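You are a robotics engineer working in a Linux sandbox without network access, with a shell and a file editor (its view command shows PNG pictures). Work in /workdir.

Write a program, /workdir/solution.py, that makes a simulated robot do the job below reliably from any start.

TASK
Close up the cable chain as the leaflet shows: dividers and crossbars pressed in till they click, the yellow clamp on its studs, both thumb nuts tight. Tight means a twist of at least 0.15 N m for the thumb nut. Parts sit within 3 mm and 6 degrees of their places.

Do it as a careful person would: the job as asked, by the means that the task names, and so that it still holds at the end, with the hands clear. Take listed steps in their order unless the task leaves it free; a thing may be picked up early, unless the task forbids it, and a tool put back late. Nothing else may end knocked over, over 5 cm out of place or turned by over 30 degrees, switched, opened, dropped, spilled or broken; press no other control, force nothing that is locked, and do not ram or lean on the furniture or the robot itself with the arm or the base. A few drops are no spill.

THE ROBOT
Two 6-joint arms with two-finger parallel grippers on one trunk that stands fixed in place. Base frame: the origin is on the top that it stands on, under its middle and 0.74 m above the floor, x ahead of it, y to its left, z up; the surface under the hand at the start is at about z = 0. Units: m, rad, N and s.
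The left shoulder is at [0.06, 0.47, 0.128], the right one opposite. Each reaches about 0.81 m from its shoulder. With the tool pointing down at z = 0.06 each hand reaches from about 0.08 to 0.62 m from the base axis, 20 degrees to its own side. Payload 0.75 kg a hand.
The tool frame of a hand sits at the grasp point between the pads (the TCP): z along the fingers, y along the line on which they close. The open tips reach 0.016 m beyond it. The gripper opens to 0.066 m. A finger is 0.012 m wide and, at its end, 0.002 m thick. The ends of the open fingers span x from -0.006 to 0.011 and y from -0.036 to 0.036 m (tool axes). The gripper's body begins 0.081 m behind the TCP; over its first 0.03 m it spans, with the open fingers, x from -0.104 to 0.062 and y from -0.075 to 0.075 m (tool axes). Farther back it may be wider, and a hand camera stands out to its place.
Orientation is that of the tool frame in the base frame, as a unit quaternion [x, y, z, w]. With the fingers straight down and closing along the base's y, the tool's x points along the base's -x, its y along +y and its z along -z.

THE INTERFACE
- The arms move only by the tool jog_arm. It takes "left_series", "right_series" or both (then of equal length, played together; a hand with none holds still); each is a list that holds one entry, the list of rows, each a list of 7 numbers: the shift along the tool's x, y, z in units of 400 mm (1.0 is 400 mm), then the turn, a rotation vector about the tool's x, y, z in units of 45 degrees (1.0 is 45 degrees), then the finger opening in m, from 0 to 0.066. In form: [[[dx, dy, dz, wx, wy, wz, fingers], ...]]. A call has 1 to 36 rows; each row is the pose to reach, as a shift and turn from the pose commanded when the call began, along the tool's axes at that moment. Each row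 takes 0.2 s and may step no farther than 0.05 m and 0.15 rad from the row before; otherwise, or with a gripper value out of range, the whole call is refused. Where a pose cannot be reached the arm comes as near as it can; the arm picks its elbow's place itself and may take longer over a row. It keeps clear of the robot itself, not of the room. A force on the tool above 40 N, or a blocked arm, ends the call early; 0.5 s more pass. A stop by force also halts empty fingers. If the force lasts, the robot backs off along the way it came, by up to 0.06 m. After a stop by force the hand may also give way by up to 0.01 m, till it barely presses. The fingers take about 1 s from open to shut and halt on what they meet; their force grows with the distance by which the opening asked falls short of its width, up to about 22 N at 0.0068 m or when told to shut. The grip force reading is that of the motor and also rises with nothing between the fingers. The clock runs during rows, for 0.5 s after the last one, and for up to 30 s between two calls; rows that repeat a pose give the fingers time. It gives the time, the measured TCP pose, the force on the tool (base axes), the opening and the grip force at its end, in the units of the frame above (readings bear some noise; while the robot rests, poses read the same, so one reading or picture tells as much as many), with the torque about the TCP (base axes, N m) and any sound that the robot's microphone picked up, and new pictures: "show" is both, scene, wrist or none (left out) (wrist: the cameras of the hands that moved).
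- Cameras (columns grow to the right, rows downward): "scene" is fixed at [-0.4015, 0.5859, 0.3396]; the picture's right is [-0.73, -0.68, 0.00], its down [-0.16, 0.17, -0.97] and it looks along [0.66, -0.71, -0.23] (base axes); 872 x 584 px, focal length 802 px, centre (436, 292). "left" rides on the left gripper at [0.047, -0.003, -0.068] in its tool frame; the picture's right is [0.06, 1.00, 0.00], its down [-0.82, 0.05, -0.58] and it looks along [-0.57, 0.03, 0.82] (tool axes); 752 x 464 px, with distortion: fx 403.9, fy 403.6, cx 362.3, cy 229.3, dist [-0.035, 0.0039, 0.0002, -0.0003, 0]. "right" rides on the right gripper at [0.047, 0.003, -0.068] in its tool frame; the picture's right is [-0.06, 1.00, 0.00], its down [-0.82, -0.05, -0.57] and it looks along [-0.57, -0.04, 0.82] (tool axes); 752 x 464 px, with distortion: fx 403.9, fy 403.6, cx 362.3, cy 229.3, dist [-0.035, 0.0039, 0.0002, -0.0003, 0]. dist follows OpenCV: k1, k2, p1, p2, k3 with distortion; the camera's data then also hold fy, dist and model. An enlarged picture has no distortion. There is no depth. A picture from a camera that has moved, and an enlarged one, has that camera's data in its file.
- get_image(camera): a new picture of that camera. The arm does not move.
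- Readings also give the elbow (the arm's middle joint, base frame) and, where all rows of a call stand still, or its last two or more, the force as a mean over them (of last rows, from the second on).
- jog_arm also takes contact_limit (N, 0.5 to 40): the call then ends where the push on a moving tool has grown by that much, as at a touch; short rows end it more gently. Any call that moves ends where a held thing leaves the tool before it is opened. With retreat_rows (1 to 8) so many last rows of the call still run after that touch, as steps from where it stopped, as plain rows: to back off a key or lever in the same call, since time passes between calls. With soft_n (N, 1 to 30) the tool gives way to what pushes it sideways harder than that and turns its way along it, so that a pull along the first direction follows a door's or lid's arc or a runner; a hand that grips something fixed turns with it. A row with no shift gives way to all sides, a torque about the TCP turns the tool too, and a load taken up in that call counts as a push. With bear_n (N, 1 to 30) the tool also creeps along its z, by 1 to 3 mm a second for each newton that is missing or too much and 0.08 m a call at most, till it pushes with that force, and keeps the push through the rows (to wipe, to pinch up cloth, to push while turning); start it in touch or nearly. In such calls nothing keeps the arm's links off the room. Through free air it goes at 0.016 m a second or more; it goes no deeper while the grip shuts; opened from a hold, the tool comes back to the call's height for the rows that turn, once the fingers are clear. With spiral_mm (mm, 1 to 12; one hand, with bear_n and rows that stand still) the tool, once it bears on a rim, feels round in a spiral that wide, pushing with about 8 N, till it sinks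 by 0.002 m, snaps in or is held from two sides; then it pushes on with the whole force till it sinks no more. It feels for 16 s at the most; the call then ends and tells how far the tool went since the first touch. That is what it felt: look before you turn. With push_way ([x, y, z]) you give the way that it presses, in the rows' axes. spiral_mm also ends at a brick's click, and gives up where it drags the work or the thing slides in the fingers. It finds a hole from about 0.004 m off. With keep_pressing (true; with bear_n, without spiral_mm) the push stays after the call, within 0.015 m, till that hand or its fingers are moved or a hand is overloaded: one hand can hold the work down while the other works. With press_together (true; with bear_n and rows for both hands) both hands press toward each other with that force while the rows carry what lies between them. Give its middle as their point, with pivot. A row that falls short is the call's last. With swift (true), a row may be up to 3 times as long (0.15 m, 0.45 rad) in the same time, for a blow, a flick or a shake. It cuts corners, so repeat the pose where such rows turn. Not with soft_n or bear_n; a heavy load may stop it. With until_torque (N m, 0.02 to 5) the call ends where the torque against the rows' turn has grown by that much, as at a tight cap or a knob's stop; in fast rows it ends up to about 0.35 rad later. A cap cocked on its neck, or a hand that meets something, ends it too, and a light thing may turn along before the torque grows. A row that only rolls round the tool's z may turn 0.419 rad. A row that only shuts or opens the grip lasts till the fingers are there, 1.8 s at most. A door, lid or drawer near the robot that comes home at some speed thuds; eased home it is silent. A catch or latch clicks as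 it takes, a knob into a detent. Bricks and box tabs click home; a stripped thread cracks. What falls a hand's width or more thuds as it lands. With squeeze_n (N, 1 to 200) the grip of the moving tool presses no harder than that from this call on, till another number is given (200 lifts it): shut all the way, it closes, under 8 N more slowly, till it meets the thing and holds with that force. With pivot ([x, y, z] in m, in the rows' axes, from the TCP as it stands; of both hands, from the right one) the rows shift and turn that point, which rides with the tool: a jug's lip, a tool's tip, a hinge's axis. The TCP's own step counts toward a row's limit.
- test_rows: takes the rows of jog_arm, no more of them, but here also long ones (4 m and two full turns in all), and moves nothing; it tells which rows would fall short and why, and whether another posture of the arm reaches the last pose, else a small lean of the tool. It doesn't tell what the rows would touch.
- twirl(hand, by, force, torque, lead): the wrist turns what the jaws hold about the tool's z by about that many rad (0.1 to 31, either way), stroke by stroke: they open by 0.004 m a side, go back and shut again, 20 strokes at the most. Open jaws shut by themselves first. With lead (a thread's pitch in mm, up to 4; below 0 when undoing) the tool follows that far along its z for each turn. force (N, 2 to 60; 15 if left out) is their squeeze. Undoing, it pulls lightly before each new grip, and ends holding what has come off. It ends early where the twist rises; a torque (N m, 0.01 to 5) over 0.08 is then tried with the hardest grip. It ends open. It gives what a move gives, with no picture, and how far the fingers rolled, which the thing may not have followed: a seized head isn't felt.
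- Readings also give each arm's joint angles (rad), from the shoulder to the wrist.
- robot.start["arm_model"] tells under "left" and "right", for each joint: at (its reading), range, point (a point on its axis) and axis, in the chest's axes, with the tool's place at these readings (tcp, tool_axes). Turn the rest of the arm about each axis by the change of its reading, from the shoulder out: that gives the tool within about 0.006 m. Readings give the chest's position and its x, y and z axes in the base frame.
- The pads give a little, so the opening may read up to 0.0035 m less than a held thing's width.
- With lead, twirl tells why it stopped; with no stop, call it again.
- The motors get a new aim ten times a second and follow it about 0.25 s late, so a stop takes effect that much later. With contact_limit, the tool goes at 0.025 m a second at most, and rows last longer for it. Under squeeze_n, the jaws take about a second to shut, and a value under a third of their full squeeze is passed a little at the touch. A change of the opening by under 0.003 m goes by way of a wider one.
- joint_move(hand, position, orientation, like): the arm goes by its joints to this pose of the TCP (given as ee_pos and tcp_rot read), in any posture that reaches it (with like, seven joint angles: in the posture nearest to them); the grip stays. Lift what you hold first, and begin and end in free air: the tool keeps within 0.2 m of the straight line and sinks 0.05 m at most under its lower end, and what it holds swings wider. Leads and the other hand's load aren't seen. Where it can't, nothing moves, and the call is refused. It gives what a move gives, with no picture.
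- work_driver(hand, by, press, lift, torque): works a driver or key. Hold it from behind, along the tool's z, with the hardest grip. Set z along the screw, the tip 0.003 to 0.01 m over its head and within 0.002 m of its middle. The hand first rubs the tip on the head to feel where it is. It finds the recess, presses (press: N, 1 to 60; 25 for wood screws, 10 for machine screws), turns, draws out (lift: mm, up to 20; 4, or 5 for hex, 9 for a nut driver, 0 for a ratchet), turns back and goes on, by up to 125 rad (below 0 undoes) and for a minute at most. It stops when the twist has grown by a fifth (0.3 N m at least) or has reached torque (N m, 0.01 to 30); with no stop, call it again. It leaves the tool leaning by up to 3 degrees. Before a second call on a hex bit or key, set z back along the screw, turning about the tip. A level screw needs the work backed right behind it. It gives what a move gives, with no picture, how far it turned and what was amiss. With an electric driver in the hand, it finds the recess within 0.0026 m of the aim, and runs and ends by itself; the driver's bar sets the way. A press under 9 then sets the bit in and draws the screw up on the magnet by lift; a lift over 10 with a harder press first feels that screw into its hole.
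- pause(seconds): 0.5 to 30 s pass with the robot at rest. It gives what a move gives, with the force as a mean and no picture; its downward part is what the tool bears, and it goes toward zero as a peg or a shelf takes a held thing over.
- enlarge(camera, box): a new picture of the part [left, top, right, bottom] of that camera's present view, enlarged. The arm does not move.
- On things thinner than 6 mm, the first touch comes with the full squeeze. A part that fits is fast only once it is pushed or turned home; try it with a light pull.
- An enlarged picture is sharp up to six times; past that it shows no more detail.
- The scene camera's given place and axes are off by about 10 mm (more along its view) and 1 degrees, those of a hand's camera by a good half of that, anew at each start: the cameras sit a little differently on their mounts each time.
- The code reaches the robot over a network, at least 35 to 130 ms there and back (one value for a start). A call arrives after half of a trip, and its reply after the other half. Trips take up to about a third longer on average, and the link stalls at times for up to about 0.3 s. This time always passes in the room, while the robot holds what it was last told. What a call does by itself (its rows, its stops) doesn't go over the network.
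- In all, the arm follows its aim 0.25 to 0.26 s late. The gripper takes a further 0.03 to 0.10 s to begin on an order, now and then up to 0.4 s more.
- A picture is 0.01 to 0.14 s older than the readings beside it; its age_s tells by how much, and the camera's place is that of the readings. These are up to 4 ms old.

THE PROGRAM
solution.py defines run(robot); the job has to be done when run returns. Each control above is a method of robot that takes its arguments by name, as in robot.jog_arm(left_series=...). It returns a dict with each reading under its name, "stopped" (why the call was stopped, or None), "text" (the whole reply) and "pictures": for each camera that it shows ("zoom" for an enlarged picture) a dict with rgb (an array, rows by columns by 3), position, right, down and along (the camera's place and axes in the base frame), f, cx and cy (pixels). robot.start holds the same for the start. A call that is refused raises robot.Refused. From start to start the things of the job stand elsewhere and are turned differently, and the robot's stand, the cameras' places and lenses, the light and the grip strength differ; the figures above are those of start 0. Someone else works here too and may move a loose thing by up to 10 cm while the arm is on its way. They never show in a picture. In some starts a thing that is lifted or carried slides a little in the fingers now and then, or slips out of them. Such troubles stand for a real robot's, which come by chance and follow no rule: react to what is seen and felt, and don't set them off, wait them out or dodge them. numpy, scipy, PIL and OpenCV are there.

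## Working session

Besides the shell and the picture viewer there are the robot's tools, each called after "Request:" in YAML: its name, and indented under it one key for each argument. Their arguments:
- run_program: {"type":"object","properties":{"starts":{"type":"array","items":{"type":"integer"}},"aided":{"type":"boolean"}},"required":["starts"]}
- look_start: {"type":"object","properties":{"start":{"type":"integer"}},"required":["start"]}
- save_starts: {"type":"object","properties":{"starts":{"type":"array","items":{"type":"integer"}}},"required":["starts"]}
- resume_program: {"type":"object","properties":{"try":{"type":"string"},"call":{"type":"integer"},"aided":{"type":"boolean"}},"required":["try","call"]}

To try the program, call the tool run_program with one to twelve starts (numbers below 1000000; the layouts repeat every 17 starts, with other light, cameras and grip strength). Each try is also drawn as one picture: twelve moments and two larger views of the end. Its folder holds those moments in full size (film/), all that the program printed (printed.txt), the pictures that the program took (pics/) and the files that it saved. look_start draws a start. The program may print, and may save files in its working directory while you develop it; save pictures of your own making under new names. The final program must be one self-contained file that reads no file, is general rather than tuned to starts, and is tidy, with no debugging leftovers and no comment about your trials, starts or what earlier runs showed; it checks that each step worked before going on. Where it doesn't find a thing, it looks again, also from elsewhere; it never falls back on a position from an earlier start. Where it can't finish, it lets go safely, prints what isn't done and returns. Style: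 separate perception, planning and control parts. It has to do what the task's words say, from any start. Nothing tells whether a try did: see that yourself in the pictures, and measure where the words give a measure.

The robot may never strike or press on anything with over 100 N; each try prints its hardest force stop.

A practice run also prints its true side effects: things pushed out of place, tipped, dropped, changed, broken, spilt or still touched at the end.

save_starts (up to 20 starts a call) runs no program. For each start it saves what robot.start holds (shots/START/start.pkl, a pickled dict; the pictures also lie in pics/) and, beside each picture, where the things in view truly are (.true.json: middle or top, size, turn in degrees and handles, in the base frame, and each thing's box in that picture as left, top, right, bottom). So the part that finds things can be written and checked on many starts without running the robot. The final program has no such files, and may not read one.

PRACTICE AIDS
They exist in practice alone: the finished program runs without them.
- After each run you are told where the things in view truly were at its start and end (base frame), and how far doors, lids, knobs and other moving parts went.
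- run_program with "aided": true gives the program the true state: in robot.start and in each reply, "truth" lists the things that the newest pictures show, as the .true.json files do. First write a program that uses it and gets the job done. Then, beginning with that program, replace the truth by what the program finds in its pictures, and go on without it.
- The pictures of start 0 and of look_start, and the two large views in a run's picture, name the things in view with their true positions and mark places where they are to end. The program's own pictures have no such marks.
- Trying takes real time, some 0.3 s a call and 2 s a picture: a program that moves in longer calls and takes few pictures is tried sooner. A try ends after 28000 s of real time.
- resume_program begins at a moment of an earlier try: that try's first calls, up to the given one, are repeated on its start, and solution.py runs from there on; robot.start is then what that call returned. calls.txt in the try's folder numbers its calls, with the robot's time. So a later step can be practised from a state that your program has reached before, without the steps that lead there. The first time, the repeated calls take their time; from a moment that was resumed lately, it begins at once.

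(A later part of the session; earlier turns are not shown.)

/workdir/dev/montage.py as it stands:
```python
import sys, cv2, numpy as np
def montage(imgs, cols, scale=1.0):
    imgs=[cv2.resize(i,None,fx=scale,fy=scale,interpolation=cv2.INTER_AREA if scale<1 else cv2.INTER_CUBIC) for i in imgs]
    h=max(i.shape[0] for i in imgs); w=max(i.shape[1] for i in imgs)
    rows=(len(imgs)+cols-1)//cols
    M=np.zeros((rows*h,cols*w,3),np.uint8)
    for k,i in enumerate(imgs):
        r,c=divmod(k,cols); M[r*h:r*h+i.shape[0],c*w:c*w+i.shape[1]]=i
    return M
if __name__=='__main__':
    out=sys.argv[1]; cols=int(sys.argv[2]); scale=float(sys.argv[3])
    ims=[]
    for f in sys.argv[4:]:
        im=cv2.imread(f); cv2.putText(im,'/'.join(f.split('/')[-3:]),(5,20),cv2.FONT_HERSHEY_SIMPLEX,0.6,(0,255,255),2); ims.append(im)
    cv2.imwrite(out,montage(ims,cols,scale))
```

```bash
cd /workdir/dev; cat src/j_job.py
```

```text
# ======================================================================================
# The job
# ======================================================================================

# Fingertip places (mm), headings and leans of the left hand in the base frame, mirrored for the
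# right one: where it looks at the bench from, and where it waits.
OUTLOOKS = [(330, 270, 250, 90, 20), (380, 330, 250, -20, 15), (170, 100, 230, 0, 20),
            (310, 340, 250, -90, 20), (220, 230, 250, -135, 20), (340, 130, 190, -180, 15)]
PARKING = (300, 420, 220, -45, 0)
SEARCH_GRID = [(x * MM, y * MM, 0.0) for x in (90, 230, 370, 510) for y in range(-520, 521, 130)]
BEHIND_CHAIN = np.array([0.085, -0.08, 0.0])
SEARCH_STOPS = 80
DRAGGABLE_HEIGHT = 0.028
TRIES = 8


def attempt(step, *arguments):
    """Do a step and give what went wrong, or None.

    An unforeseen error counts as a mishap too, so that the arms are always left safe.
    """
    try:
        step(*arguments)
    except Exception as mishap:
        print(mishap)
        return mishap
    return None


class Job:
    """Surveys the bench and then fills the seats in the leaflet's order."""

    def __init__(self, robot):
        start = robot.start
        self.calibration = Calibration({
            side: Kinematics(start['arm_model'][side], start['chest position']) for side in SIDES})
        self.bench, self.ear = Bench(self.calibration), Ear()
        self.arms = [Arm(robot, side, self.calibration, self.ear) for side in SIDES]
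        self.planner = Planner(self.bench, self.arms)
        self.workers = {arm: Worker(arm, self.bench, self.planner) for arm in self.arms}
        self.busy = None
        self.open_seats = {kind: list(seats) for kind, seats in SEATS.items()}

    def mirrored(self, arm, x, y, z, yaw, lean):
        side = 1 if arm.side == 'left' else -1
        hand = downward(x * MM, side * y * MM, z * MM, side * yaw, lean)
        return inverse(self.calibration.station) @ hand

    def park(self):
        if self.busy:
            self.busy.travel(self.mirrored(self.busy.arm, *PARKING))
            self.busy = None

    def use(self, arm):
        """The arm's worker, once the other arm is out of the way."""
        if self.busy is not self.workers[arm]:
            self.park()
            self.busy = self.workers[arm]
        return self.busy

    def tour(self, arm):
        """Look around with one hand until its camera and the station are known."""
        eye, views = self.workers[arm].eye, []
        for offset in ((0, 0, 0, 0, 0), (-30, -30, -20, 15, -10), (-50, 20, 10, -20, -5)):
            for outlook in OUTLOOKS:
                arm.move(self.mirrored(arm, *np.add(outlook, offset)))
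                views.append(eye.shoot())
            arm.move(self.mirrored(arm, *PARKING))
            if eye.find_mount(views[-6::3]) and self.bench.find_station(views[-6:]):
                return views
        raise Mishap('the cable chain was not found')

    def survey(self):
        left, right = self.arms
        left.anchor()
        right.anchor()
        right.move(self.mirrored(right, *PARKING))
        views = self.tour(left) + self.tour(right)
        self.bench.find_leaflet(views)
        for kind in SEATS:
            self.bench.discover(views, kind)

    def search(self, kind, stops):
        """Look for a missing part from place to place, beginning where it was lost."""
        near = [BEHIND_CHAIN, *self.bench.losses[kind]][-1] * (1, 1, 0)
        grid = sorted(carry(inverse(self.calibration.station), SEARCH_GRID),
                      key=lambda point: np.linalg.norm(point - near))
        missing = self.bench.missing(kind)
        self.bench.unsought.discard(kind)
        for point, yaw in list(itertools.product([near, *grid], (180, 45)))[:stops]:
            if lookout := self.planner.lookout(point, yaw):
                worker = self.use(lookout[0])
                worker.arm.opening = WIDE_OPEN
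                if attempt(worker.travel, lookout[1]):
                    self.recover()
                self.bench.discover([worker.look()], kind, anyhow=True)
                if self.bench.missing(kind) < missing:
                    return

    def take_stock(self, kind):
        """Look for a part that has just gone missing, and everywhere if no other one is left."""
        if self.bench.missing(kind) > 0 and not self.bench.movable(kind):
            self.search(kind, SEARCH_STOPS)
        elif self.bench.missing(kind) > 0 and kind in self.bench.unsought:
            self.search(kind, 4)
        if not self.bench.movable(kind):
            trouble = 'cannot be lifted' if self.bench.of(kind) else 'was not found'
            raise Impasse(f'a {kind.name} {trouble}')

    def free(self, part):
        """Drag a part that the fingers cannot get around into the open."""
        part.failed_holds = []
        for _ in range(2):
            arm, hand, way = self.planner.freeing(part)
            worker, before = self.use(arm), part.placed
            worker.look_at(part, hand, 0.04)
            if part.kind.alike(before, part.placed, 3 * MM, 8):
                worker.drag(hand, way, part)
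                return worker.inspect(part)

    def fetch(self, parts, plan_for):
        """Take up one of the parts, planning anew as long as it is not where it was seen."""
        for _ in range(6):
            plan = plan_for(parts)
            if plan is None:
                self.free(parts[0])
            elif len(plan.part.failed_holds) > 1 and plan.part.top < DRAGGABLE_HEIGHT:
                self.free(plan.part)
            elif (worker := self.use(plan.arm)).approach(plan):
                worker.pick(plan)
                return worker, plan
        raise Mishap(f'the {parts[0].kind.name} cannot be taken')

    def hand_over(self, giver):
        """Pass the load to the other hand, which takes it by its top. Gives that hand's worker."""
        (taker,) = set(self.workers.values()) - {giver}
        hand, between, grip = self.planner.handover(giver.arm, giver.grip, taker.arm,
                                                    giver.load.kind)
        giver.travel(hand)
        try:
            taker.take_over(giver, between, grip)
        finally:
            self.busy, holder = (giver, taker) if taker.load else (taker, giver)
            attempt(self.busy.back_off)
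            self.use(holder.arm)
        return taker

    def shelve(self, worker, plan):
        """Put the part just taken on the rack, turning it upright if the plan has no goal."""
        if plan.goal is None:
            self.hand_over(worker).put_away()
        else:
            worker.lay_down(plan.goal)

    def candidates(self, kind):
        """The loose parts to choose from: one that lies in the chain has to be taken first."""
        parts = self.bench.movable(kind)
        return [part for part in parts if kind in CLICKING and abs(part.placed[0, 3]) < 0.06
                and -0.25 < part.placed[1, 3] < 0.2] or parts

    def deliver(self, kind, seat):
        """Bring a part into the mouth of a seat, by way of the rack if need be."""
        for part in self.planner.in_the_way(kind, seat):
            self.shelve(*self.fetch([part], self.planner.set_aside))
        for _ in range(5):
            worker, plan = self.fetch(self.candidates(kind),
                                      lambda parts: self.planner.delivery(parts, seat))
            if plan.final:
                worker.insert(plan.goal)
                if kind is DIVIDERS:
                    worker.press()
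                part = worker.release()
                if kind is CLAMPS:
                    part.placed = seat
                if kind is not NUTS and not self.ear.has_clicked:
                    worker.inspect(part)
                return part
            self.shelve(worker, plan)
        raise Mishap(f'the {kind.name} cannot be brought to its place')

    @staticmethod
    def in_mouth(part, seat):
        """Whether a part needs nothing more than to be pressed or screwed home."""
        lowered = shift(z=-np.clip((part.placed - seat)[2, 3], 0, part.kind.engaged)) @ part.placed
        return not part.stuck and part.kind.alike(lowered, seat, 3 * MM, 8)

    def is_home(self, part, seat):
        if part.kind in CLICKING:
            return self.ear.has_clicked
        return part.kind.alike(part.placed, seat, 2.5 * MM, 4)

    def press_at(self, part, seat, along=0.0):
        """Press once on a part in its seat, some share of the way from its middle to an end."""
        kind = part.kind
        point = carry(seat, (0, along * kind.radius * (kind is not DIVIDERS), kind.model.high[2]))
        point[2] += max(0.0, (part.placed - seat)[2, 3])
        yaw = heading(seat) + kind.holds[0][3]
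        arm, hand = self.planner.touching(point, (yaw, yaw + 180), part) or (None, None)
        if arm:
            self.use(arm).press_on(hand, part)
        return arm

    def press_home(self, part, seat):
        """Press on a part in the mouth of its seat, in the middle and then toward its ends."""
        kind = part.kind
        for along in (0.0, 0.7, -0.7):
            if self.is_home(part, seat):
                return
            if not self.in_mouth(part, seat):
                raise Mishap(f'the {kind.name} is not in its place')
            if self.press_at(part, seat, along) and not self.ear.has_clicked:
                self.busy.inspect(part)
        if not self.is_home(part, seat):
            part.stuck = True
            if part.astray and kind.flank:
                part.placed = part.placed @ turn(y=180)
            raise Mishap(f'the {kind.name} does not go home')

    def screw_home(self, nut, seat):
        arm, start, stroke = self.planner.strokes(seat[:3, 3] + (0, 0, 4 * MM))
        worker = self.use(arm)
        worker.screw(nut, start, stroke)
        nut.placed = seat
        worker.inspect(nut)
        if not self.is_home(nut, seat):
            raise Mishap('the nut is not down on the clamp')

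    def fit_part(self, kind, seat):
        """Put one part in its seat and make it fast."""
        self.take_stock(kind)
        begun = [part for part in self.bench.of(kind) if self.in_mouth(part, seat)]
        part = begun[0] if begun else self.deliver(kind, seat)
        (self.screw_home if kind is NUTS else self.press_home)(part, seat)
        part.placed = seat
        self.bench.loose.remove(part)
        self.bench.fitted.append(part)

    def recover(self):
        """After a mishap: put down what is still held, open the fingers and lift the hand."""
        worker = self.busy
        if worker is None:
            return
        arm, part = worker.arm, worker.load
        if worker.holds_load:
            attempt(worker.put_away)
        if worker.load:
            self.bench.lose(part, arm.fingertips)
            worker.load = None
        arm.anchor()
        arm.grip(min(max(arm.opening, arm.gap + 2 * RELEASE_MARGINS[-1]), WIDE_OPEN))
        arm.unwind()
        if arm.fingertips[2] < TRAVEL_HEIGHT - 5 * MM:
            worker.rise(TRAVEL_HEIGHT - arm.fingertips[2])

    def persist(self, step, *arguments):
        """Do a step, trying again after mishaps. Tells whether that succeeded."""
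        self.ear.await_click()
        for _ in range(TRIES):
            mishap = attempt(step, *arguments)
            if mishap is None or isinstance(mishap, Impasse):
                return mishap is None
            attempt(self.recover)
        return False

    def has_popped(self):
        """Whether fewer parts were heard to snap in and stay than have been fitted."""
        return self.ear.snapped_in < sum(part.kind in CLICKING for part in self.bench.fitted)

    def work(self):
        self.survey()
        for kind, seats in self.open_seats.items():
            seats[:] = [seat for seat in seats if not self.persist(self.fit_part, kind, seat)]
            for part in self.bench.fitted:
                if part.kind is kind and kind in CLICKING and self.has_popped():
                    self.persist(self.press_at, part, part.placed)
            if seats:
                break

    def report(self):
        undone = [f'{len(seats)} {kind.name}(s)'
                  for kind, seats in self.open_seats.items() if seats]
        undone += ['a part that popped out again'] * self.has_popped()
        print(f'Not fitted: {", ".join(undone)}.' if undone else 'The cable chain is closed up.')


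def run(robot):
    job = Job(robot)
    attempt(job.work)
    job.persist(job.park)
    job.report()
```

```bash
cd /workdir/dev; ls ../runs/070_start276; cat tc.sh; cat pm.py; head -60 ../runs/070_start276/trace.txt | cut -c1-200
```

```text
calls.txt
film
film.png
log.pkl
pics
printed.txt
snaps.pkl
solution.py
trace.txt
#!/bin/bash
awk -F'[][ ]' -v a=$2 -v b=$3 '$2>=a && $2<=b' /workdir/runs/$1/trace.txt | grep -v "${4:-sight}" | tr -s ' ' | cut -c1-150
import sys,glob,cv2,pickle
from montage import montage
ims=[]
for a in sys.argv[2:]:
    run,p=a.split(':'); d=glob.glob('/workdir/runs/'+run+'*')[0]
    n=len([x for x in pickle.load(open(d+'/snaps.pkl','rb')) if x['tag']=='pic']); fs=sorted(glob.glob(d+'/pics/*.png')); fs=fs[len(fs)-n:]
    for k in p.split(','):
        im=cv2.imread(fs[int(k)-1]); cv2.putText(im,run[-6:]+' p'+k,(5,20),cv2.FONT_HERSHEY_SIMPLEX,0.6,(0,255,255),2); ims.append(im)
cv2.imwrite('/tmp/m.png',montage(ims,2 if len(ims)<5 else 3,float(sys.argv[1])))
[3 4s p0]     move r off [-0.3  0.8  0.3] bias [-1.  0.  0.  0. -0. -1.]
[4 8s p0]     move l off [0.1 0.9 0.1] bias [ 1.  0. -0.  0. -0.  3.]
[6 13s p1]     move l off [ 0.4  0.3 -0.5] bias [ 1. -0.  0. -0. -1.  1.]
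[8 16s p2]     move l off [0.5 0.8 0.5] bias [ 1.  1. -1.  2. -0.  2.]
[10 20s p3]     move l off [-0.2 -1.9 -1.8] bias [-1. -2. -0.  1. -0.  1.]
[12 22s p4]     move l off [-0.3  0.6  0. ] bias [-0. -2. -2. -0.  1.  1.]
[14 25s p5]     move l off [-0.6 -0.3  2.1] bias [-1. -1. -1. -0.  0. -0.]
[16 30s p6]     move l off [ 0.2 -0.1 -0. ] bias [-1. -2. -1.  1. -1. -1.]
[16 30s p6]     sight 0.79 1288 [-1.1 -1.9 -0.1]
[16 30s p6]     sight 0.30 179 [-7.1  0.4 -1.2]
[16 30s p6]     sight 0.75 431 [-11.2   0.6  -0.8]
[16 30s p6]     sight 0.82 867 [-0.5 -0.6  0.6]
[16 30s p6]     sight 0.79 648 [-0.2 -0.3 -1. ]
[16 30s p6]     sight 0.82 355 [0.4 0.4 0.2]
[17 45s p6]     move r off [ 1.  -0.6 -0.7] bias [-1. -1.  1.  1. -0. -1.]
[19 50s p7]     move r off [ 0.5 -0.3 -0.4] bias [-1. -0. -0.  0.  1. -1.]
[21 53s p8]     move r off [-0.5 -0.7 -1.1] bias [-1.  1. -3.  0.  3. -1.]
[23 57s p9]     move r off [ 0.4  1.7 -0.3] bias [-1. -1. -2. -2.  3. -1.]
[25 59s p10]     move r off [-0.2 -0.8  0.7] bias [-0. -0. -1. -2.  2. -0.]
[27 62s p11]     move r off [ 0.3 -0.6  0.6] bias [ 0.  0. -1. -3.  1.  0.]
[29 67s p12]     move r off [ 0.9 -0.2  0.5] bias [ 0. -0. -1. -2.  1.  1.]
[29 67s p12]     sight 0.83 1329 [9.9 4.2 1.5]
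[29 67s p12]     sight 0.79 623 [-1.7  0.9  0.1]
[29 67s p12]     sight 0.83 880 [-1.1  0.4  0.4]
[29 67s p12]     sight 0.80 432 [-1.4 -0.4  0.4]
[29 67s p12]     sight 0.90 385 [0.7 1.3 0.8]
[29 67s p12] survey [357.   23.6  -1.4  -0.    0.1  -0. ] [0, 2, 0, 0] leaflet [142.5 -50.    0.    0.    0.    0. ] 
    crossbar [-49.  333.2   8.9   0.5   0.2  -1.7] 
    crossbar [ -3.1 333.2  12.1   1.8  -0.6  -1.1] 
    crossbar [119.7 315.1   6.7  -2.    4.1 -10.4] 
    clamp [ 71.9 -84.5   8.8  -0.1  -0.1   0.5] 
    thumb nut [-237.9  -64.2    7.4   -0.3   -0.2   -7. ] 
    thumb nut [ -63.  -318.9    7.6    0.1    0.3   -0.3]
[29 67s p12] ===== divider [17. 90. 23.]
[29 67s p12]  approach left cost 0.2 margin 6 final True part [-150.  110.   26.] hold [0. 0. 2.] yaw 0>-90 lean 0
[30 89s p12]     move l off [0.5 0.7 1.2] bias [ 0.  1. -2.  1.  1.  0.]
[31 89s p13]     sight 0.72 350 [ 0.4 -0.3  0. ]
[31 89s p13]     fit divider 0.96 73 at [-150.   110.1   26.6] change [-0.   0.1  0.6 -0.1 -0.2 -0. ]
[32 90s p13]     move l off [-0.   0.2  0.6] bias [ 0.  1. -2.  1.  1. -0.]
[33 90s p14]     sight 0.79 357 [ 0.  -0.2  0.1]
[33 90s p14]     fit divider 0.85 93 at [-150.   110.    26.5] change [ 0.  -0.1 -0.2 -0.2  0.4 -0.3]
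[34 92s p14]     move l off [ 0.4 -0.4  1.3] bias [ 0.  2. -2.  1.  0.  2.]
[35 93s p14]     sink 2.3 0N tips [-149.8  110.2   28.1] F [-1.3  4.4  2.2]
[38 96s p14]     move l off [ 0.1 -0.8 -1. ] bias [ 0.  0. -1.  1.  1.  2.]
[38 96s p14]  picked gap 2.9 [ 0.1  0.  -0.3  0.  -0.2  0. ]
[39 101s p14]     move l off [-0.3 -0.9  0.5] bias [ 0.  0. -1.  1.  1.  0.]
[40 101s p15]     sight 0.85 664 [ 0.1 -0.1  0.2]
[40 101s p15]     fit divider 0.95 87 at [17.  88.4 54.5] change [ 0.5  0.  -1.2  0.3  0.3  0.1]
[41 102s p15]     move l off [-1.2  0.2  0.2] bias [ 0.  1. -2.  1.  0. -1.]
[42 102s p16]     sight 0.79 587 [ 0.2  0.1 -0.1]
[42 102s p16]     fit divider 0.90 84 at [16.  90.2 34.9] change [ 0.1 -0.  -0.3 -0.  -0.1  0. ]
[43 104s p16]     aim 1 calls [ 0.2 -0.4 -0. ]
[44 105s p16]     sink 7.7 0N load [-0.  -0.   4.2  0.3  0.2 -0.1] F [-6.2  6.3  1.9]
[45 106s p16]     sink 2.2 3N load [-0.2 -0.1  0.6  0.5  0.4 -0.1] F [-0.9  0.6  3.4]
[46 107s p16]    !  heard: snap
[46 107s p16]     sink 1.0 6N load [-0.2 -0.4 -1.1  0.6  0.5 -0.1] F [ 0.8 -0.4  5.2]
[46 107s p16]   release
[49 110s p16]     move l off [ 0.   0.2 -1.7] bias [ 0.  0. -2.  1.  2. -1.]
[49 110s p16] ===== divider [-17.  90.  23.]
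[49 110s p16]  approach left cost 0.2 margin 6 final True part [-150.   66.   26.] hold [0. 0. 2.] yaw 180>-90 lean 0
```

```bash
cd /workdir/dev; ./tc.sh 070_start276 155 480 "sight\|move\|sink" | head -150; tail -30 ../runs/070_start276/printed.txt
```

```text
[155 250s p36] ===== crossbar [ 0. -150. 50.]
[158 263s p36] approach left cost 4.5 margin 6 final False part [-49. 333.2 8.9] hold [-0. 24. -5.] yaw -92>0 lean 0
[160 265s p37] fit crossbar 0.78 217 at [-49.2 330.7 11.3] change [-0.1 -2.4 2.4 -1.3 -0.1 0. ]
[162 267s p38] fit crossbar 0.76 307 at [-49.6 330.9 11.8] change [-0.4 0.2 0.5 0.3 0.4 -0.1]
[166 273s p38] picked gap 21.0 [0.3 0. 1.8 0. 0.1 0. ]
[166 273s p38] lay_down
[168 278s p39] fit crossbar 0.75 288 at [-148.6 44.7 35.2] change [-0.2 -0. 0.1 0.3 -0.2 -0.4]
[170 281s p39] release
[174 288s p39] approach right cost 1.4 margin 6 final True part [-150.5 45.4 15.2] hold [-0. 24. -5.] yaw 0>0 lean 0
[176 292s p40] fit crossbar 0.65 177 at [-152.8 45.1 15.3] change [-0.2 2.3 0.1 -0.3 1.2 0. ]
[178 294s p41] fit crossbar 0.62 251 at [-152.8 45.1 15.2] change [ 0. -0. -0.1 -0.2 -0.1 0. ]
[183 301s p41] picked gap 21.1 [ 0.7 0. -0.4 0. -0.1 0. ]
[185 304s p42] fit crossbar 0.90 326 at [ -0. -150. 83.] change [ 0.2 -0.4 0.6 -0. -0.1 0.7]
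[187 305s p43] fit crossbar 0.94 331 at [ 0.3 -149.6 63.8] change [ 0. 0. 0.1 0.1 -0.1 0. ]
[187 305s p43] aim 0 calls [-0.2 -0.3 0.1]
[189 307s p43] release
[192 311s p43] inspect
[194 312s p44] fit crossbar 0.99 249 at [ -0.2 -150.3 51.5] change [ 0.1 -0.8 -1.3 -0.6 -0.3 0.1]
[194 312s p44] press_on
[196 316s p44] aim 0 calls [-0.8 -0.7 -0. ]
[198 318s p44] ! heard: snap
[199 319s p44] ===== crossbar [ 0. -90. 50.]
[200 323s p44] approach left cost 2.2 margin 6 final True part [ -3.1 333.2 12.1] hold [-0. 24. -5.] yaw -91>0 lean -20
[202 326s p45] fit crossbar 0.74 171 at [ -3.2 332.8 11.7] change [-0.1 -0.3 -0.4 -2.1 0.5 0.2]
[204 328s p46] fit crossbar 0.82 259 at [ -3.1 333.3 12. ] change [ 0.2 0.4 0.3 0.1 -0. -0.1]
[208 333s p46] picked gap 21.0 [ 1.2 -0. 3.5 0. 0.1 -0. ]
[210 337s p47] fit crossbar 0.56 168 at [ -3.5 -92.7 96.3] change [ 0.4 0. -0.2 1.4 0.3 0.8]
[212 340s p48] fit crossbar 0.71 204 at [ -2.1 -88.8 59.3] change [-0.1 -0. 0.8 -1.1 -0.3 -0.1]
[221 350s p48] aim 9 calls [-0. -0.7 -0.3]
[226 355s p49] fit crossbar 0.67 193 at [ -0.2 -90.8 64.4] change [-0. -0. 0.3 -0.6 0.2 -0. ]
[226 355s p49] aim 0 calls [-0.4 -0.1 0. ]
[230 359s p50] fit crossbar 0.64 186 at [ 0.1 -92.8 67.1] change [-0.1 0.1 -0.5 1.4 0. -0.1]
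[232 362s p50] aim 2 calls [-0.5 -0.5 0. ]
[234 364s p50] release
[237 367s p50] inspect
[239 368s p51] fit crossbar 0.86 208 at [ 0.2 -90.2 51.8] change [-0.3 -0.2 -0.1 -2.7 1.1 0.2]
[240 373s p51] press_on
[242 378s p51] aim 0 calls [-0. -0.3 0. ]
[245 381s p51] ! heard: snap
[246 382s p51] ===== crossbar [ 0. -30. 50.]
[247 385s p51] approach left cost 0.5 margin 6 final True part [119.7 315.1 6.7] hold [-0. 24. -5.] yaw -100>0 lean 0
[249 388s p52] fit crossbar 0.99 214 at [121. 313.3 1.8] change [ 2. -1.4 -4.8 1.2 -4.6 0.8]
[251 390s p53] fit crossbar 0.97 318 at [120.9 313.9 2.8] change [-0.2 0.6 1. 0.3 1. -0.1]
[256 396s p53] picked gap 21.0 [0.1 0. 2.4 0. 0.2 0. ]
[258 401s p54] fit crossbar 0.90 296 at [ -0.2 -29.5 84.7] change [ 0. -0.2 0.7 0.9 0. 0.1]
[260 403s p55] fit crossbar 0.85 311 at [ -0.3 -29.1 63.1] change [ 0. 0. 1. -1.5 -0.2 0. ]
[261 404s p55] aim 1 calls [ 0.2 -0.3 0.1]
[263 406s p55] release
[266 409s p55] inspect
[268 411s p56] fit crossbar 0.99 271 at [ -0.4 -29.9 51.8] change [-0.1 -0.4 -0.6 1. 0.7 -0.2]
[268 411s p56] press_on
[270 414s p56] aim 0 calls [-0.6 1.2 -0. ]
[272 416s p56] ! heard: snap
[273 418s p56] ===== crossbar [ 0. 30. 50.]
[273 418s p56] SEARCH crossbar [ 85. -80. 0.]
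[303 546s p67] found crossbar [ 41.1 38.6 53.8 -67.5 -28.6 124.6] tilt 58
[303 546s p67] approach left cost 1.4 margin 6 final True part [41.1 38.6 53.8] hold [-0. 24. -5.] yaw -123>180 lean -10
[305 553s p68] fit crossbar NONE at [41.1 38.6 53.8]
[305 553s p68] MISHAP a crossbar is not where it was
[305 553s p68] RECOVER
[308 557s p68] ===== crossbar [ 0. 30. 50.]
[308 557s p68] SEARCH crossbar [41.1 38.6 53.8]
[331 667s p77] found crossbar [ 38.7 51. 50.9 -44.4 -44.7 68.2] tilt 59
[331 667s p77] approach left cost 0.7 margin 6 final True part [38.7 51. 50.9] hold [-0. 24. -5.] yaw 162>180 lean -10
[333 672s p78] fit crossbar NONE at [38.7 51. 50.9]
[333 672s p78] MISHAP a crossbar is not where it was
[333 672s p78] RECOVER
[336 681s p78] ===== crossbar [ 0. 30. 50.]
[336 681s p78] SEARCH crossbar [38.7 51. 50.9]
[372 846s p93] found crossbar [-85.5 323.1 33.4 -4.6 -10.9 2.6] tilt 12
[374 846s p93] approach left cost 0.6 margin 6 final True part [-85.5 323.1 33.4] hold [-0. 24. -5.] yaw 92>0 lean 0
[377 858s p94] fit crossbar 0.80 168 at [-95.8 331. 11.5] change [-13.7 10.1 -18.9 5. 8.3 -2.9]
[379 858s p94] approach left cost 0.4 margin 6 final True part [-95.8 331. 11.5] hold [-0. 24. -5.] yaw 90>0 lean 0
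[381 860s p95] fit crossbar 0.78 217 at [-95.7 331.1 11.3] change [ 0. 0.1 -0.2 0.1 2.5 -0.1]
[383 862s p96] fit crossbar 0.78 314 at [-95.9 330.9 12. ] change [-0.2 -0.2 0.7 -0.3 0.1 0. ]
[387 867s p96] picked gap 21.0 [-0.2 0. 1.6 0. 0.1 0. ]
[389 871s p97] fit crossbar 0.92 311 at [-1.2 30.6 82.8] change [0.3 0. 0.3 0.4 0.3 0.8]
[391 873s p98] fit crossbar 0.94 330 at [-0.4 30.4 64.1] change [ 0. -0. 0.6 -0.9 0.1 -0. ]
[392 874s p98] aim 1 calls [-0.3 0.1 0. ]
[394 876s p98] release
[397 879s p98] inspect
[399 880s p99] fit crossbar 0.97 261 at [-0.5 29.8 51.7] change [-0.7 -0.2 -0.2 0.3 2.4 0. ]
[399 880s p99] press_on
[401 884s p99] aim 0 calls [-0.1 -0.1 -0. ]
[404 887s p99] ! heard: snap
[405 888s p99] ===== crossbar [ 0. 90. 50.]
[405 888s p99] SEARCH crossbar [38.7 51. 50.9]
a crossbar is not where it was
a crossbar is not where it was
a crossbar was not found
Not fitted: 1 crossbar(s), 1 clamp(s), 2 thumb nut(s).
calls 482 pics 129 cpu 278
```

```bash
cd /workdir/dev; python3 pm.py 0.62 070_start276:1,2,3,4,5,6
```

```text
(no output)
```

View /tmp/m.png

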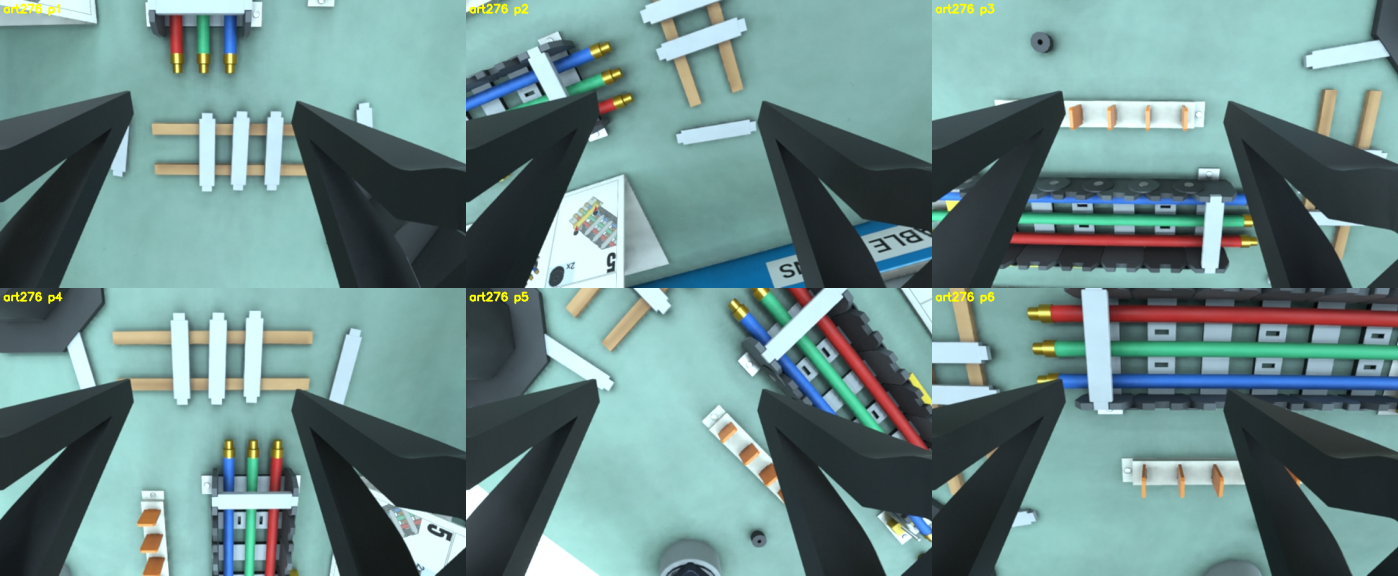

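```bash
cd /workdir/dev; cat src/f_find.py; cat t63.py t66.py
```

```text
# ======================================================================================
# Perception: the hand cameras, and finding things by their colours
# ======================================================================================

# A colour's warmth, greenness and lightness, taken from its logarithm and counted from the
# table's, hardly depend on light and camera. A tone is a range for each of the three.
TONE_AXES = np.array([[1, 0, -1], [-0.5, 1, -0.5], LUMINANCE]).T
TONES = {
    'table': ((-0.12, 0.1), (-0.05, 0.08), (-0.7, 0.4)),
    'grey': ((-0.05, 0.12), (-0.22, -0.06), (0.05, 1.0)),
    'dark': ((-0.06, 0.14), (-0.22, -0.06), (-1.6, -0.12)),
    'yellow': ((0.45, 3.0), (0.07, 1.0), (-0.9, 1.0)),
    'orange': ((0.65, 3.0), (-0.33, 0.05), (-1.0, 0.3)),
    'red': ((0.6, 3.0), (-1.5, -0.35), (-1.4, 0.3)),
    'green': ((-1.0, -0.15), (0.2, 1.0), (-1.0, 0.4)),
    'blue': ((-2.0, -0.45), (-0.4, 0.05), (-1.2, 0.3)),
}

# A chart is a view of the table from straight above, with rows along x and columns along y.
CELL = 2.5 * MM
CHART = np.stack(np.meshgrid(np.arange(-0.5, 0.7, CELL), np.arange(-0.7, 0.7, CELL),
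                             indexing='ij'), -1)


def has_tone(colours, tone, margin=0.0):
    low, high = np.transpose(TONES[tone])
    return cv2.inRange(colours, low - margin, high + margin) > 0


class Pattern:
    """How a thing looks from above: rectangles (mm) that should or should not have a tone.

    Each patch is a tone, a weight and its rectangles. A perfect match scores 1.
    """

    def __init__(self, height, yaws, patches):
        self.height, self.yaws, self.patches = height * MM, yaws, patches
        self.tones = {tone for tone, _, _ in patches}
        farthest = max(np.hypot(*np.abs(area).max(1)) for _, _, areas in patches for area in areas)
        self.radius = int(np.ceil(farthest * MM / CELL))

    def stencils(self, yaw):
        steps = np.arange(-self.radius, self.radius + 1) * CELL / MM
        x, y = np.moveaxis(np.stack(np.meshgrid(steps, steps, indexing='ij'), -1)
                           @ turn(z=yaw)[:2, :2], -1, 0)
        stencils = {tone: np.zeros(x.shape, np.float32) for tone in self.tones}
        for tone, weight, areas in self.patches:
            inside = np.any([(x >= xs[0]) & (x <= xs[1]) & (y >= ys[0]) & (y <= ys[1])
                             for xs, ys in areas], 0)
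            stencils[tone] += weight * inside / inside.sum()
        return stencils

    def search(self, charts, least, most=8):
        """Scores and poses on the table of the best matches in charts of each tone."""
        rows, columns = np.nonzero(np.any([chart != 0 for chart in charts.values()], 0))
        if not len(rows):
            return []
        window = np.s_[rows.min():rows.max() + 1, columns.min():columns.max() + 1]
        scores = np.array([sum(cv2.filter2D(charts[tone][window], -1, stencil,
                                            borderType=cv2.BORDER_CONSTANT)
                               for tone, stencil in self.stencils(yaw).items())
                           for yaw in self.yaws])
        best, places, matches = scores.max(0), CHART[window], []
        while best.max() > least and len(matches) < most:
            cell = np.unravel_index(best.argmax(), best.shape)
            placed = shift(*places[cell]) @ turn(z=self.yaws[scores[:, cell[0], cell[1]].argmax()])
            matches.append((best[cell], placed))
            offsets = np.abs((places - places[cell]) @ placed[:2, :2])
            best[np.all(offsets < (0.018, self.radius * CELL), -1)] = -1
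        return matches


def blob_pattern(tone, width, length, height):
    """The pattern of a plain rectangle that stands out from what is around it."""
    x, y, yaws = width / 2, length / 2, range(-90, 90, 10) if width != length else [0]
    rim = [((s * (x + 9) - 3, s * (x + 9) + 3), (-y, y)) for s in (-1, 1)]
    ends = [((-x, x), (s * (y + 9) - 4, s * (y + 9) + 4)) for s in (-1, 1)]
    return Pattern(height, yaws, [(tone, 0.65, [((2 - x, x - 2), (2 - y, y - 2))]),
                                  (tone, -0.25, rim), (tone, -0.1, ends)])


HOSES = (('blue', -34), ('green', 0), ('red', 34))
STATION_PATTERN = Pattern(20, range(-30, 31, 2), [
    *((tone, 0.2, [(around(x, 12), (-250, 200))]) for tone, x in HOSES),
    *((tone, -0.07, [(around(x, 12), y) for y in ((-310, -255), (205, 260))]) for tone, x in HOSES),
    ('yellow', 0.19, [(around(x, 12), y) for _, x in HOSES for y in ((-272, -252), (202, 222))])])
LEAFLET_PATTERN = Pattern(0, range(-20, 21, 2), [
    ('table', 0.35, [((-20, -2), (-210, 210))]), ('table', -0.45, [((2, 40), (-208, 208))]),
    ('table', 0.2, [((0, 60), y) for y in ((-240, -213), (213, 240))])])


ORIENTATIONS = Rotation.random(2500, random_state=0).as_matrix()
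BEARINGS = np.array([turn(z=yaw)[:2, 0] for yaw in range(0, 360, 20)])
BLURRED_RIM = 0.004


def poses_filling(rays, model):
    """Poses in the camera frame at which a model's outline about fills a bundle of rays.

    There is one for each orientation, and those that fill it best come first.
    """
    sight = unit(rays.mean(0))
    across = np.linalg.svd(sight[None])[2][1:]
    ways = BEARINGS @ across
    extents = (rays @ ways.T / (rays @ sight)[:, None]).max(0) + BLURRED_RIM
    reaches = (ways @ ORIENTATIONS @ model.corners.T).max(2)
    terms = np.c_[-BEARINGS, extents]
    places = reaches @ np.linalg.pinv(terms).T
    misfits = np.linalg.norm(reaches - places @ terms.T, axis=1) / places[:, 2]
    for k in np.argsort(misfits):
        placed = shift(*places[k] @ np.vstack([across, sight]))
        placed[:3, :3] = ORIENTATIONS[k]
        yield placed


class Eye:
    """A hand's camera. `mount` is the hand's pose in the camera frame."""

    def __init__(self, arm):
        self.arm = arm
        stated = Picture(arm.robot.start['pictures'][arm.side]).stated
        self.mount = inverse(stated) @ arm.kinematics.forward(arm.joints)[0]

    def shoot(self):
        side = self.arm.side
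        return View(self, Picture(self.arm.robot.get_image(camera=side)['pictures'][side]))

    def find_mount(self, views):
        """Measure the mount by the outline of the fingers. Tells whether they were recognised."""
        offsets = np.vstack([np.zeros(3), np.eye(3), -np.eye(3)]) * 7 * MM
        best = max((fit_edges(view.picture, fingers_model(view.gap), self.mount,
                              [8 * MM] * 3 + [0.006] * 3, reaches=(30, 12, 5, 3), spacing=3,
                              ground=self.mount @ shift(z=0.2) @ turn(x=180),
                              start=shift(*offset) @ self.mount)
                    for view in views for offset in offsets), key=lambda fit: fit.count)
        if best.support > 0.5:
            self.mount = best.placed
        return best.support > 0.5


class View:
    """A hand camera's picture. Its poses are in the station's frame as that is known by now.

    `known` is a list of the things known to be there, as pairs of model and pose.
    """

    def __init__(self, eye, picture):
        self.eye, self.picture = eye, picture
        self.joints, self.gap = eye.arm.joints, eye.arm.gap

    @property
    def hand(self):
        return self.eye.arm.hand_at(self.joints)

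    @property
    def ground(self):
        """The station's pose in the camera frame."""
        return self.eye.mount @ inverse(self.hand)

    def before_camera(self, known):
        ground = self.ground
        return ([(fingers_model(self.gap), self.eye.mount)]
                + [(model, ground @ placed) for model, placed in known])

    def fit(self, model, guess, slack, known, start=None, **options):
        """Fit a model to the picture, beginning at `start` or else at the guess."""
        ground = self.ground
        fit = fit_edges(self.picture, model, ground @ guess, slack, self.before_camera(known),
                        None if model is STATION else ground,
                        start=None if start is None else ground @ start, **options)
        return Fit(inverse(ground) @ fit.placed, fit.support, fit.count, fit.doubt)


class Tones:
    """The tones seen in a view, beside those to be expected from what is known."""

    STEP = 2.0

    def __init__(self, view, known):
        picture, self.ground = view.picture, view.ground
        shape = (int(picture.height / self.STEP), int(picture.width / self.STEP))
        self.lens = np.eye(3)
        self.lens[:2] = np.c_[np.diag(picture.focal), picture.centre] / self.STEP
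        rays = np.stack([*np.indices(shape)[::-1], np.ones(shape)], -1) @ np.linalg.inv(self.lens).T
        self.rays, hits = rays, Hits(rays.reshape(-1, 3), view.before_camera(known), self.ground)
        descent = rays @ self.ground[:3, 2]
        self.heights = inverse(self.ground)[2, 3] + descent * hits.depth.reshape(shape)
        mottled = np.isin(hits.material, (MATERIAL['paper'], MATERIAL['unknown']))
        blind = (((hits.thing == 0) | mottled).reshape(shape)
                 | (descent > -0.42 * np.linalg.norm(rays, axis=-1)))
        self.clear = cv2.dilate(blind.astype(np.uint8), np.ones((5, 5))) == 0
        seen = np.log(picture.colours(picture.project(rays)) + 12) @ TONE_AXES
        bare = seen[self.clear & (hits.thing == -1).reshape(shape)]
        table = PALETTE[MATERIAL['table']] @ TONE_AXES
        self.expected = (hits.expected() @ TONE_AXES - table).reshape(seen.shape)
        for spread in ((0.9, 0.11, 1.2), (0.15, 0.05, 0.6), (0.08, 0.04, 0.4)):
            alike = bare[np.all(np.abs(bare - table) < spread, 1)]
            table = np.median(alike, 0) if len(alike) > 50 else table
        self.seen = seen - table

    def unexplained(self, tone):
        """The pixels that show a tone although nothing known there has it."""
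        explained = has_tone(self.expected, tone, 0.06) & (self.heights > 0.5 * MM)
        return self.clear & has_tone(self.seen, tone) & ~explained

    def blobs(self, tone):
        """The rays through each of the largest patches of unexplained pixels."""
        mask = self.unexplained(tone).astype(np.uint8)
        mask = cv2.morphologyEx(mask, cv2.MORPH_OPEN, np.ones((3, 3)))
        labels = cv2.connectedComponents(cv2.dilate(mask, np.ones((7, 7))))[1] * mask
        sizes = np.bincount(labels[labels > 0])
        return [self.rays[labels == label] for label in np.argsort(-sizes)[:3] if sizes[label] > 50]

    def chart(self, tone, height):
        """Where a tone shows at a height: 1 if nothing known explains it, -1 where it is plainly
        absent, and 0 where that cannot be told."""
        absent = self.clear & ~has_tone(self.seen, tone) & (self.heights < 0.012)
        votes = 1.0 * self.unexplained(tone) - absent
        cells = np.array([[0, CELL, CHART[0, 0, 0]], [CELL, 0, CHART[0, 0, 1]],
                          [0, 0, height], [0, 0, 1]])
        return cv2.warpPerspective(
            votes.astype(np.float32), self.lens @ self.ground[:3] @ cells, CHART.shape[1::-1],
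            flags=cv2.INTER_LINEAR | cv2.WARP_INVERSE_MAP)

    def charts(self, pattern):
        return {tone: self.chart(tone, pattern.height) for tone in pattern.tones}
from rp import *
name=sys.argv[1]; kind=KINDS[int(sys.argv[2])]; R=Run(name); ims=[]
for p in map(int,sys.argv[3].split(',')):
    w,v=R.view(p); B=R.job.bench; B.sight(v); n=len(B.loose); B.losses[kind]=[np.zeros(3)]
    B.discover([v],kind,True); new=B.loose[n:]
    print(p,[(tw(q.placed),(f:=B.fit(v,q)) and (round(f.support,2),int(f.count))) for q in new])
    things=[(q.kind.model,v.ground@q.placed) for q in new]+[(LEAFLET,v.ground@B.leaflet)]
    ims.append(overlay(v.picture,things+v.before_camera([k for k in B.known(new) if k[0] is not LEAFLET]),v.ground,which=range(len(things)),scale=1))
cv2.imwrite('/tmp/m.png',montage(ims,2))
from t64 import *
R=Run(sys.argv[1])
for p in map(int,sys.argv[3].split(',')):
    for q,f in trial(R,p,KINDS[int(sys.argv[2])]): show('%s p%d'%(sys.argv[1],p),q,f)
```

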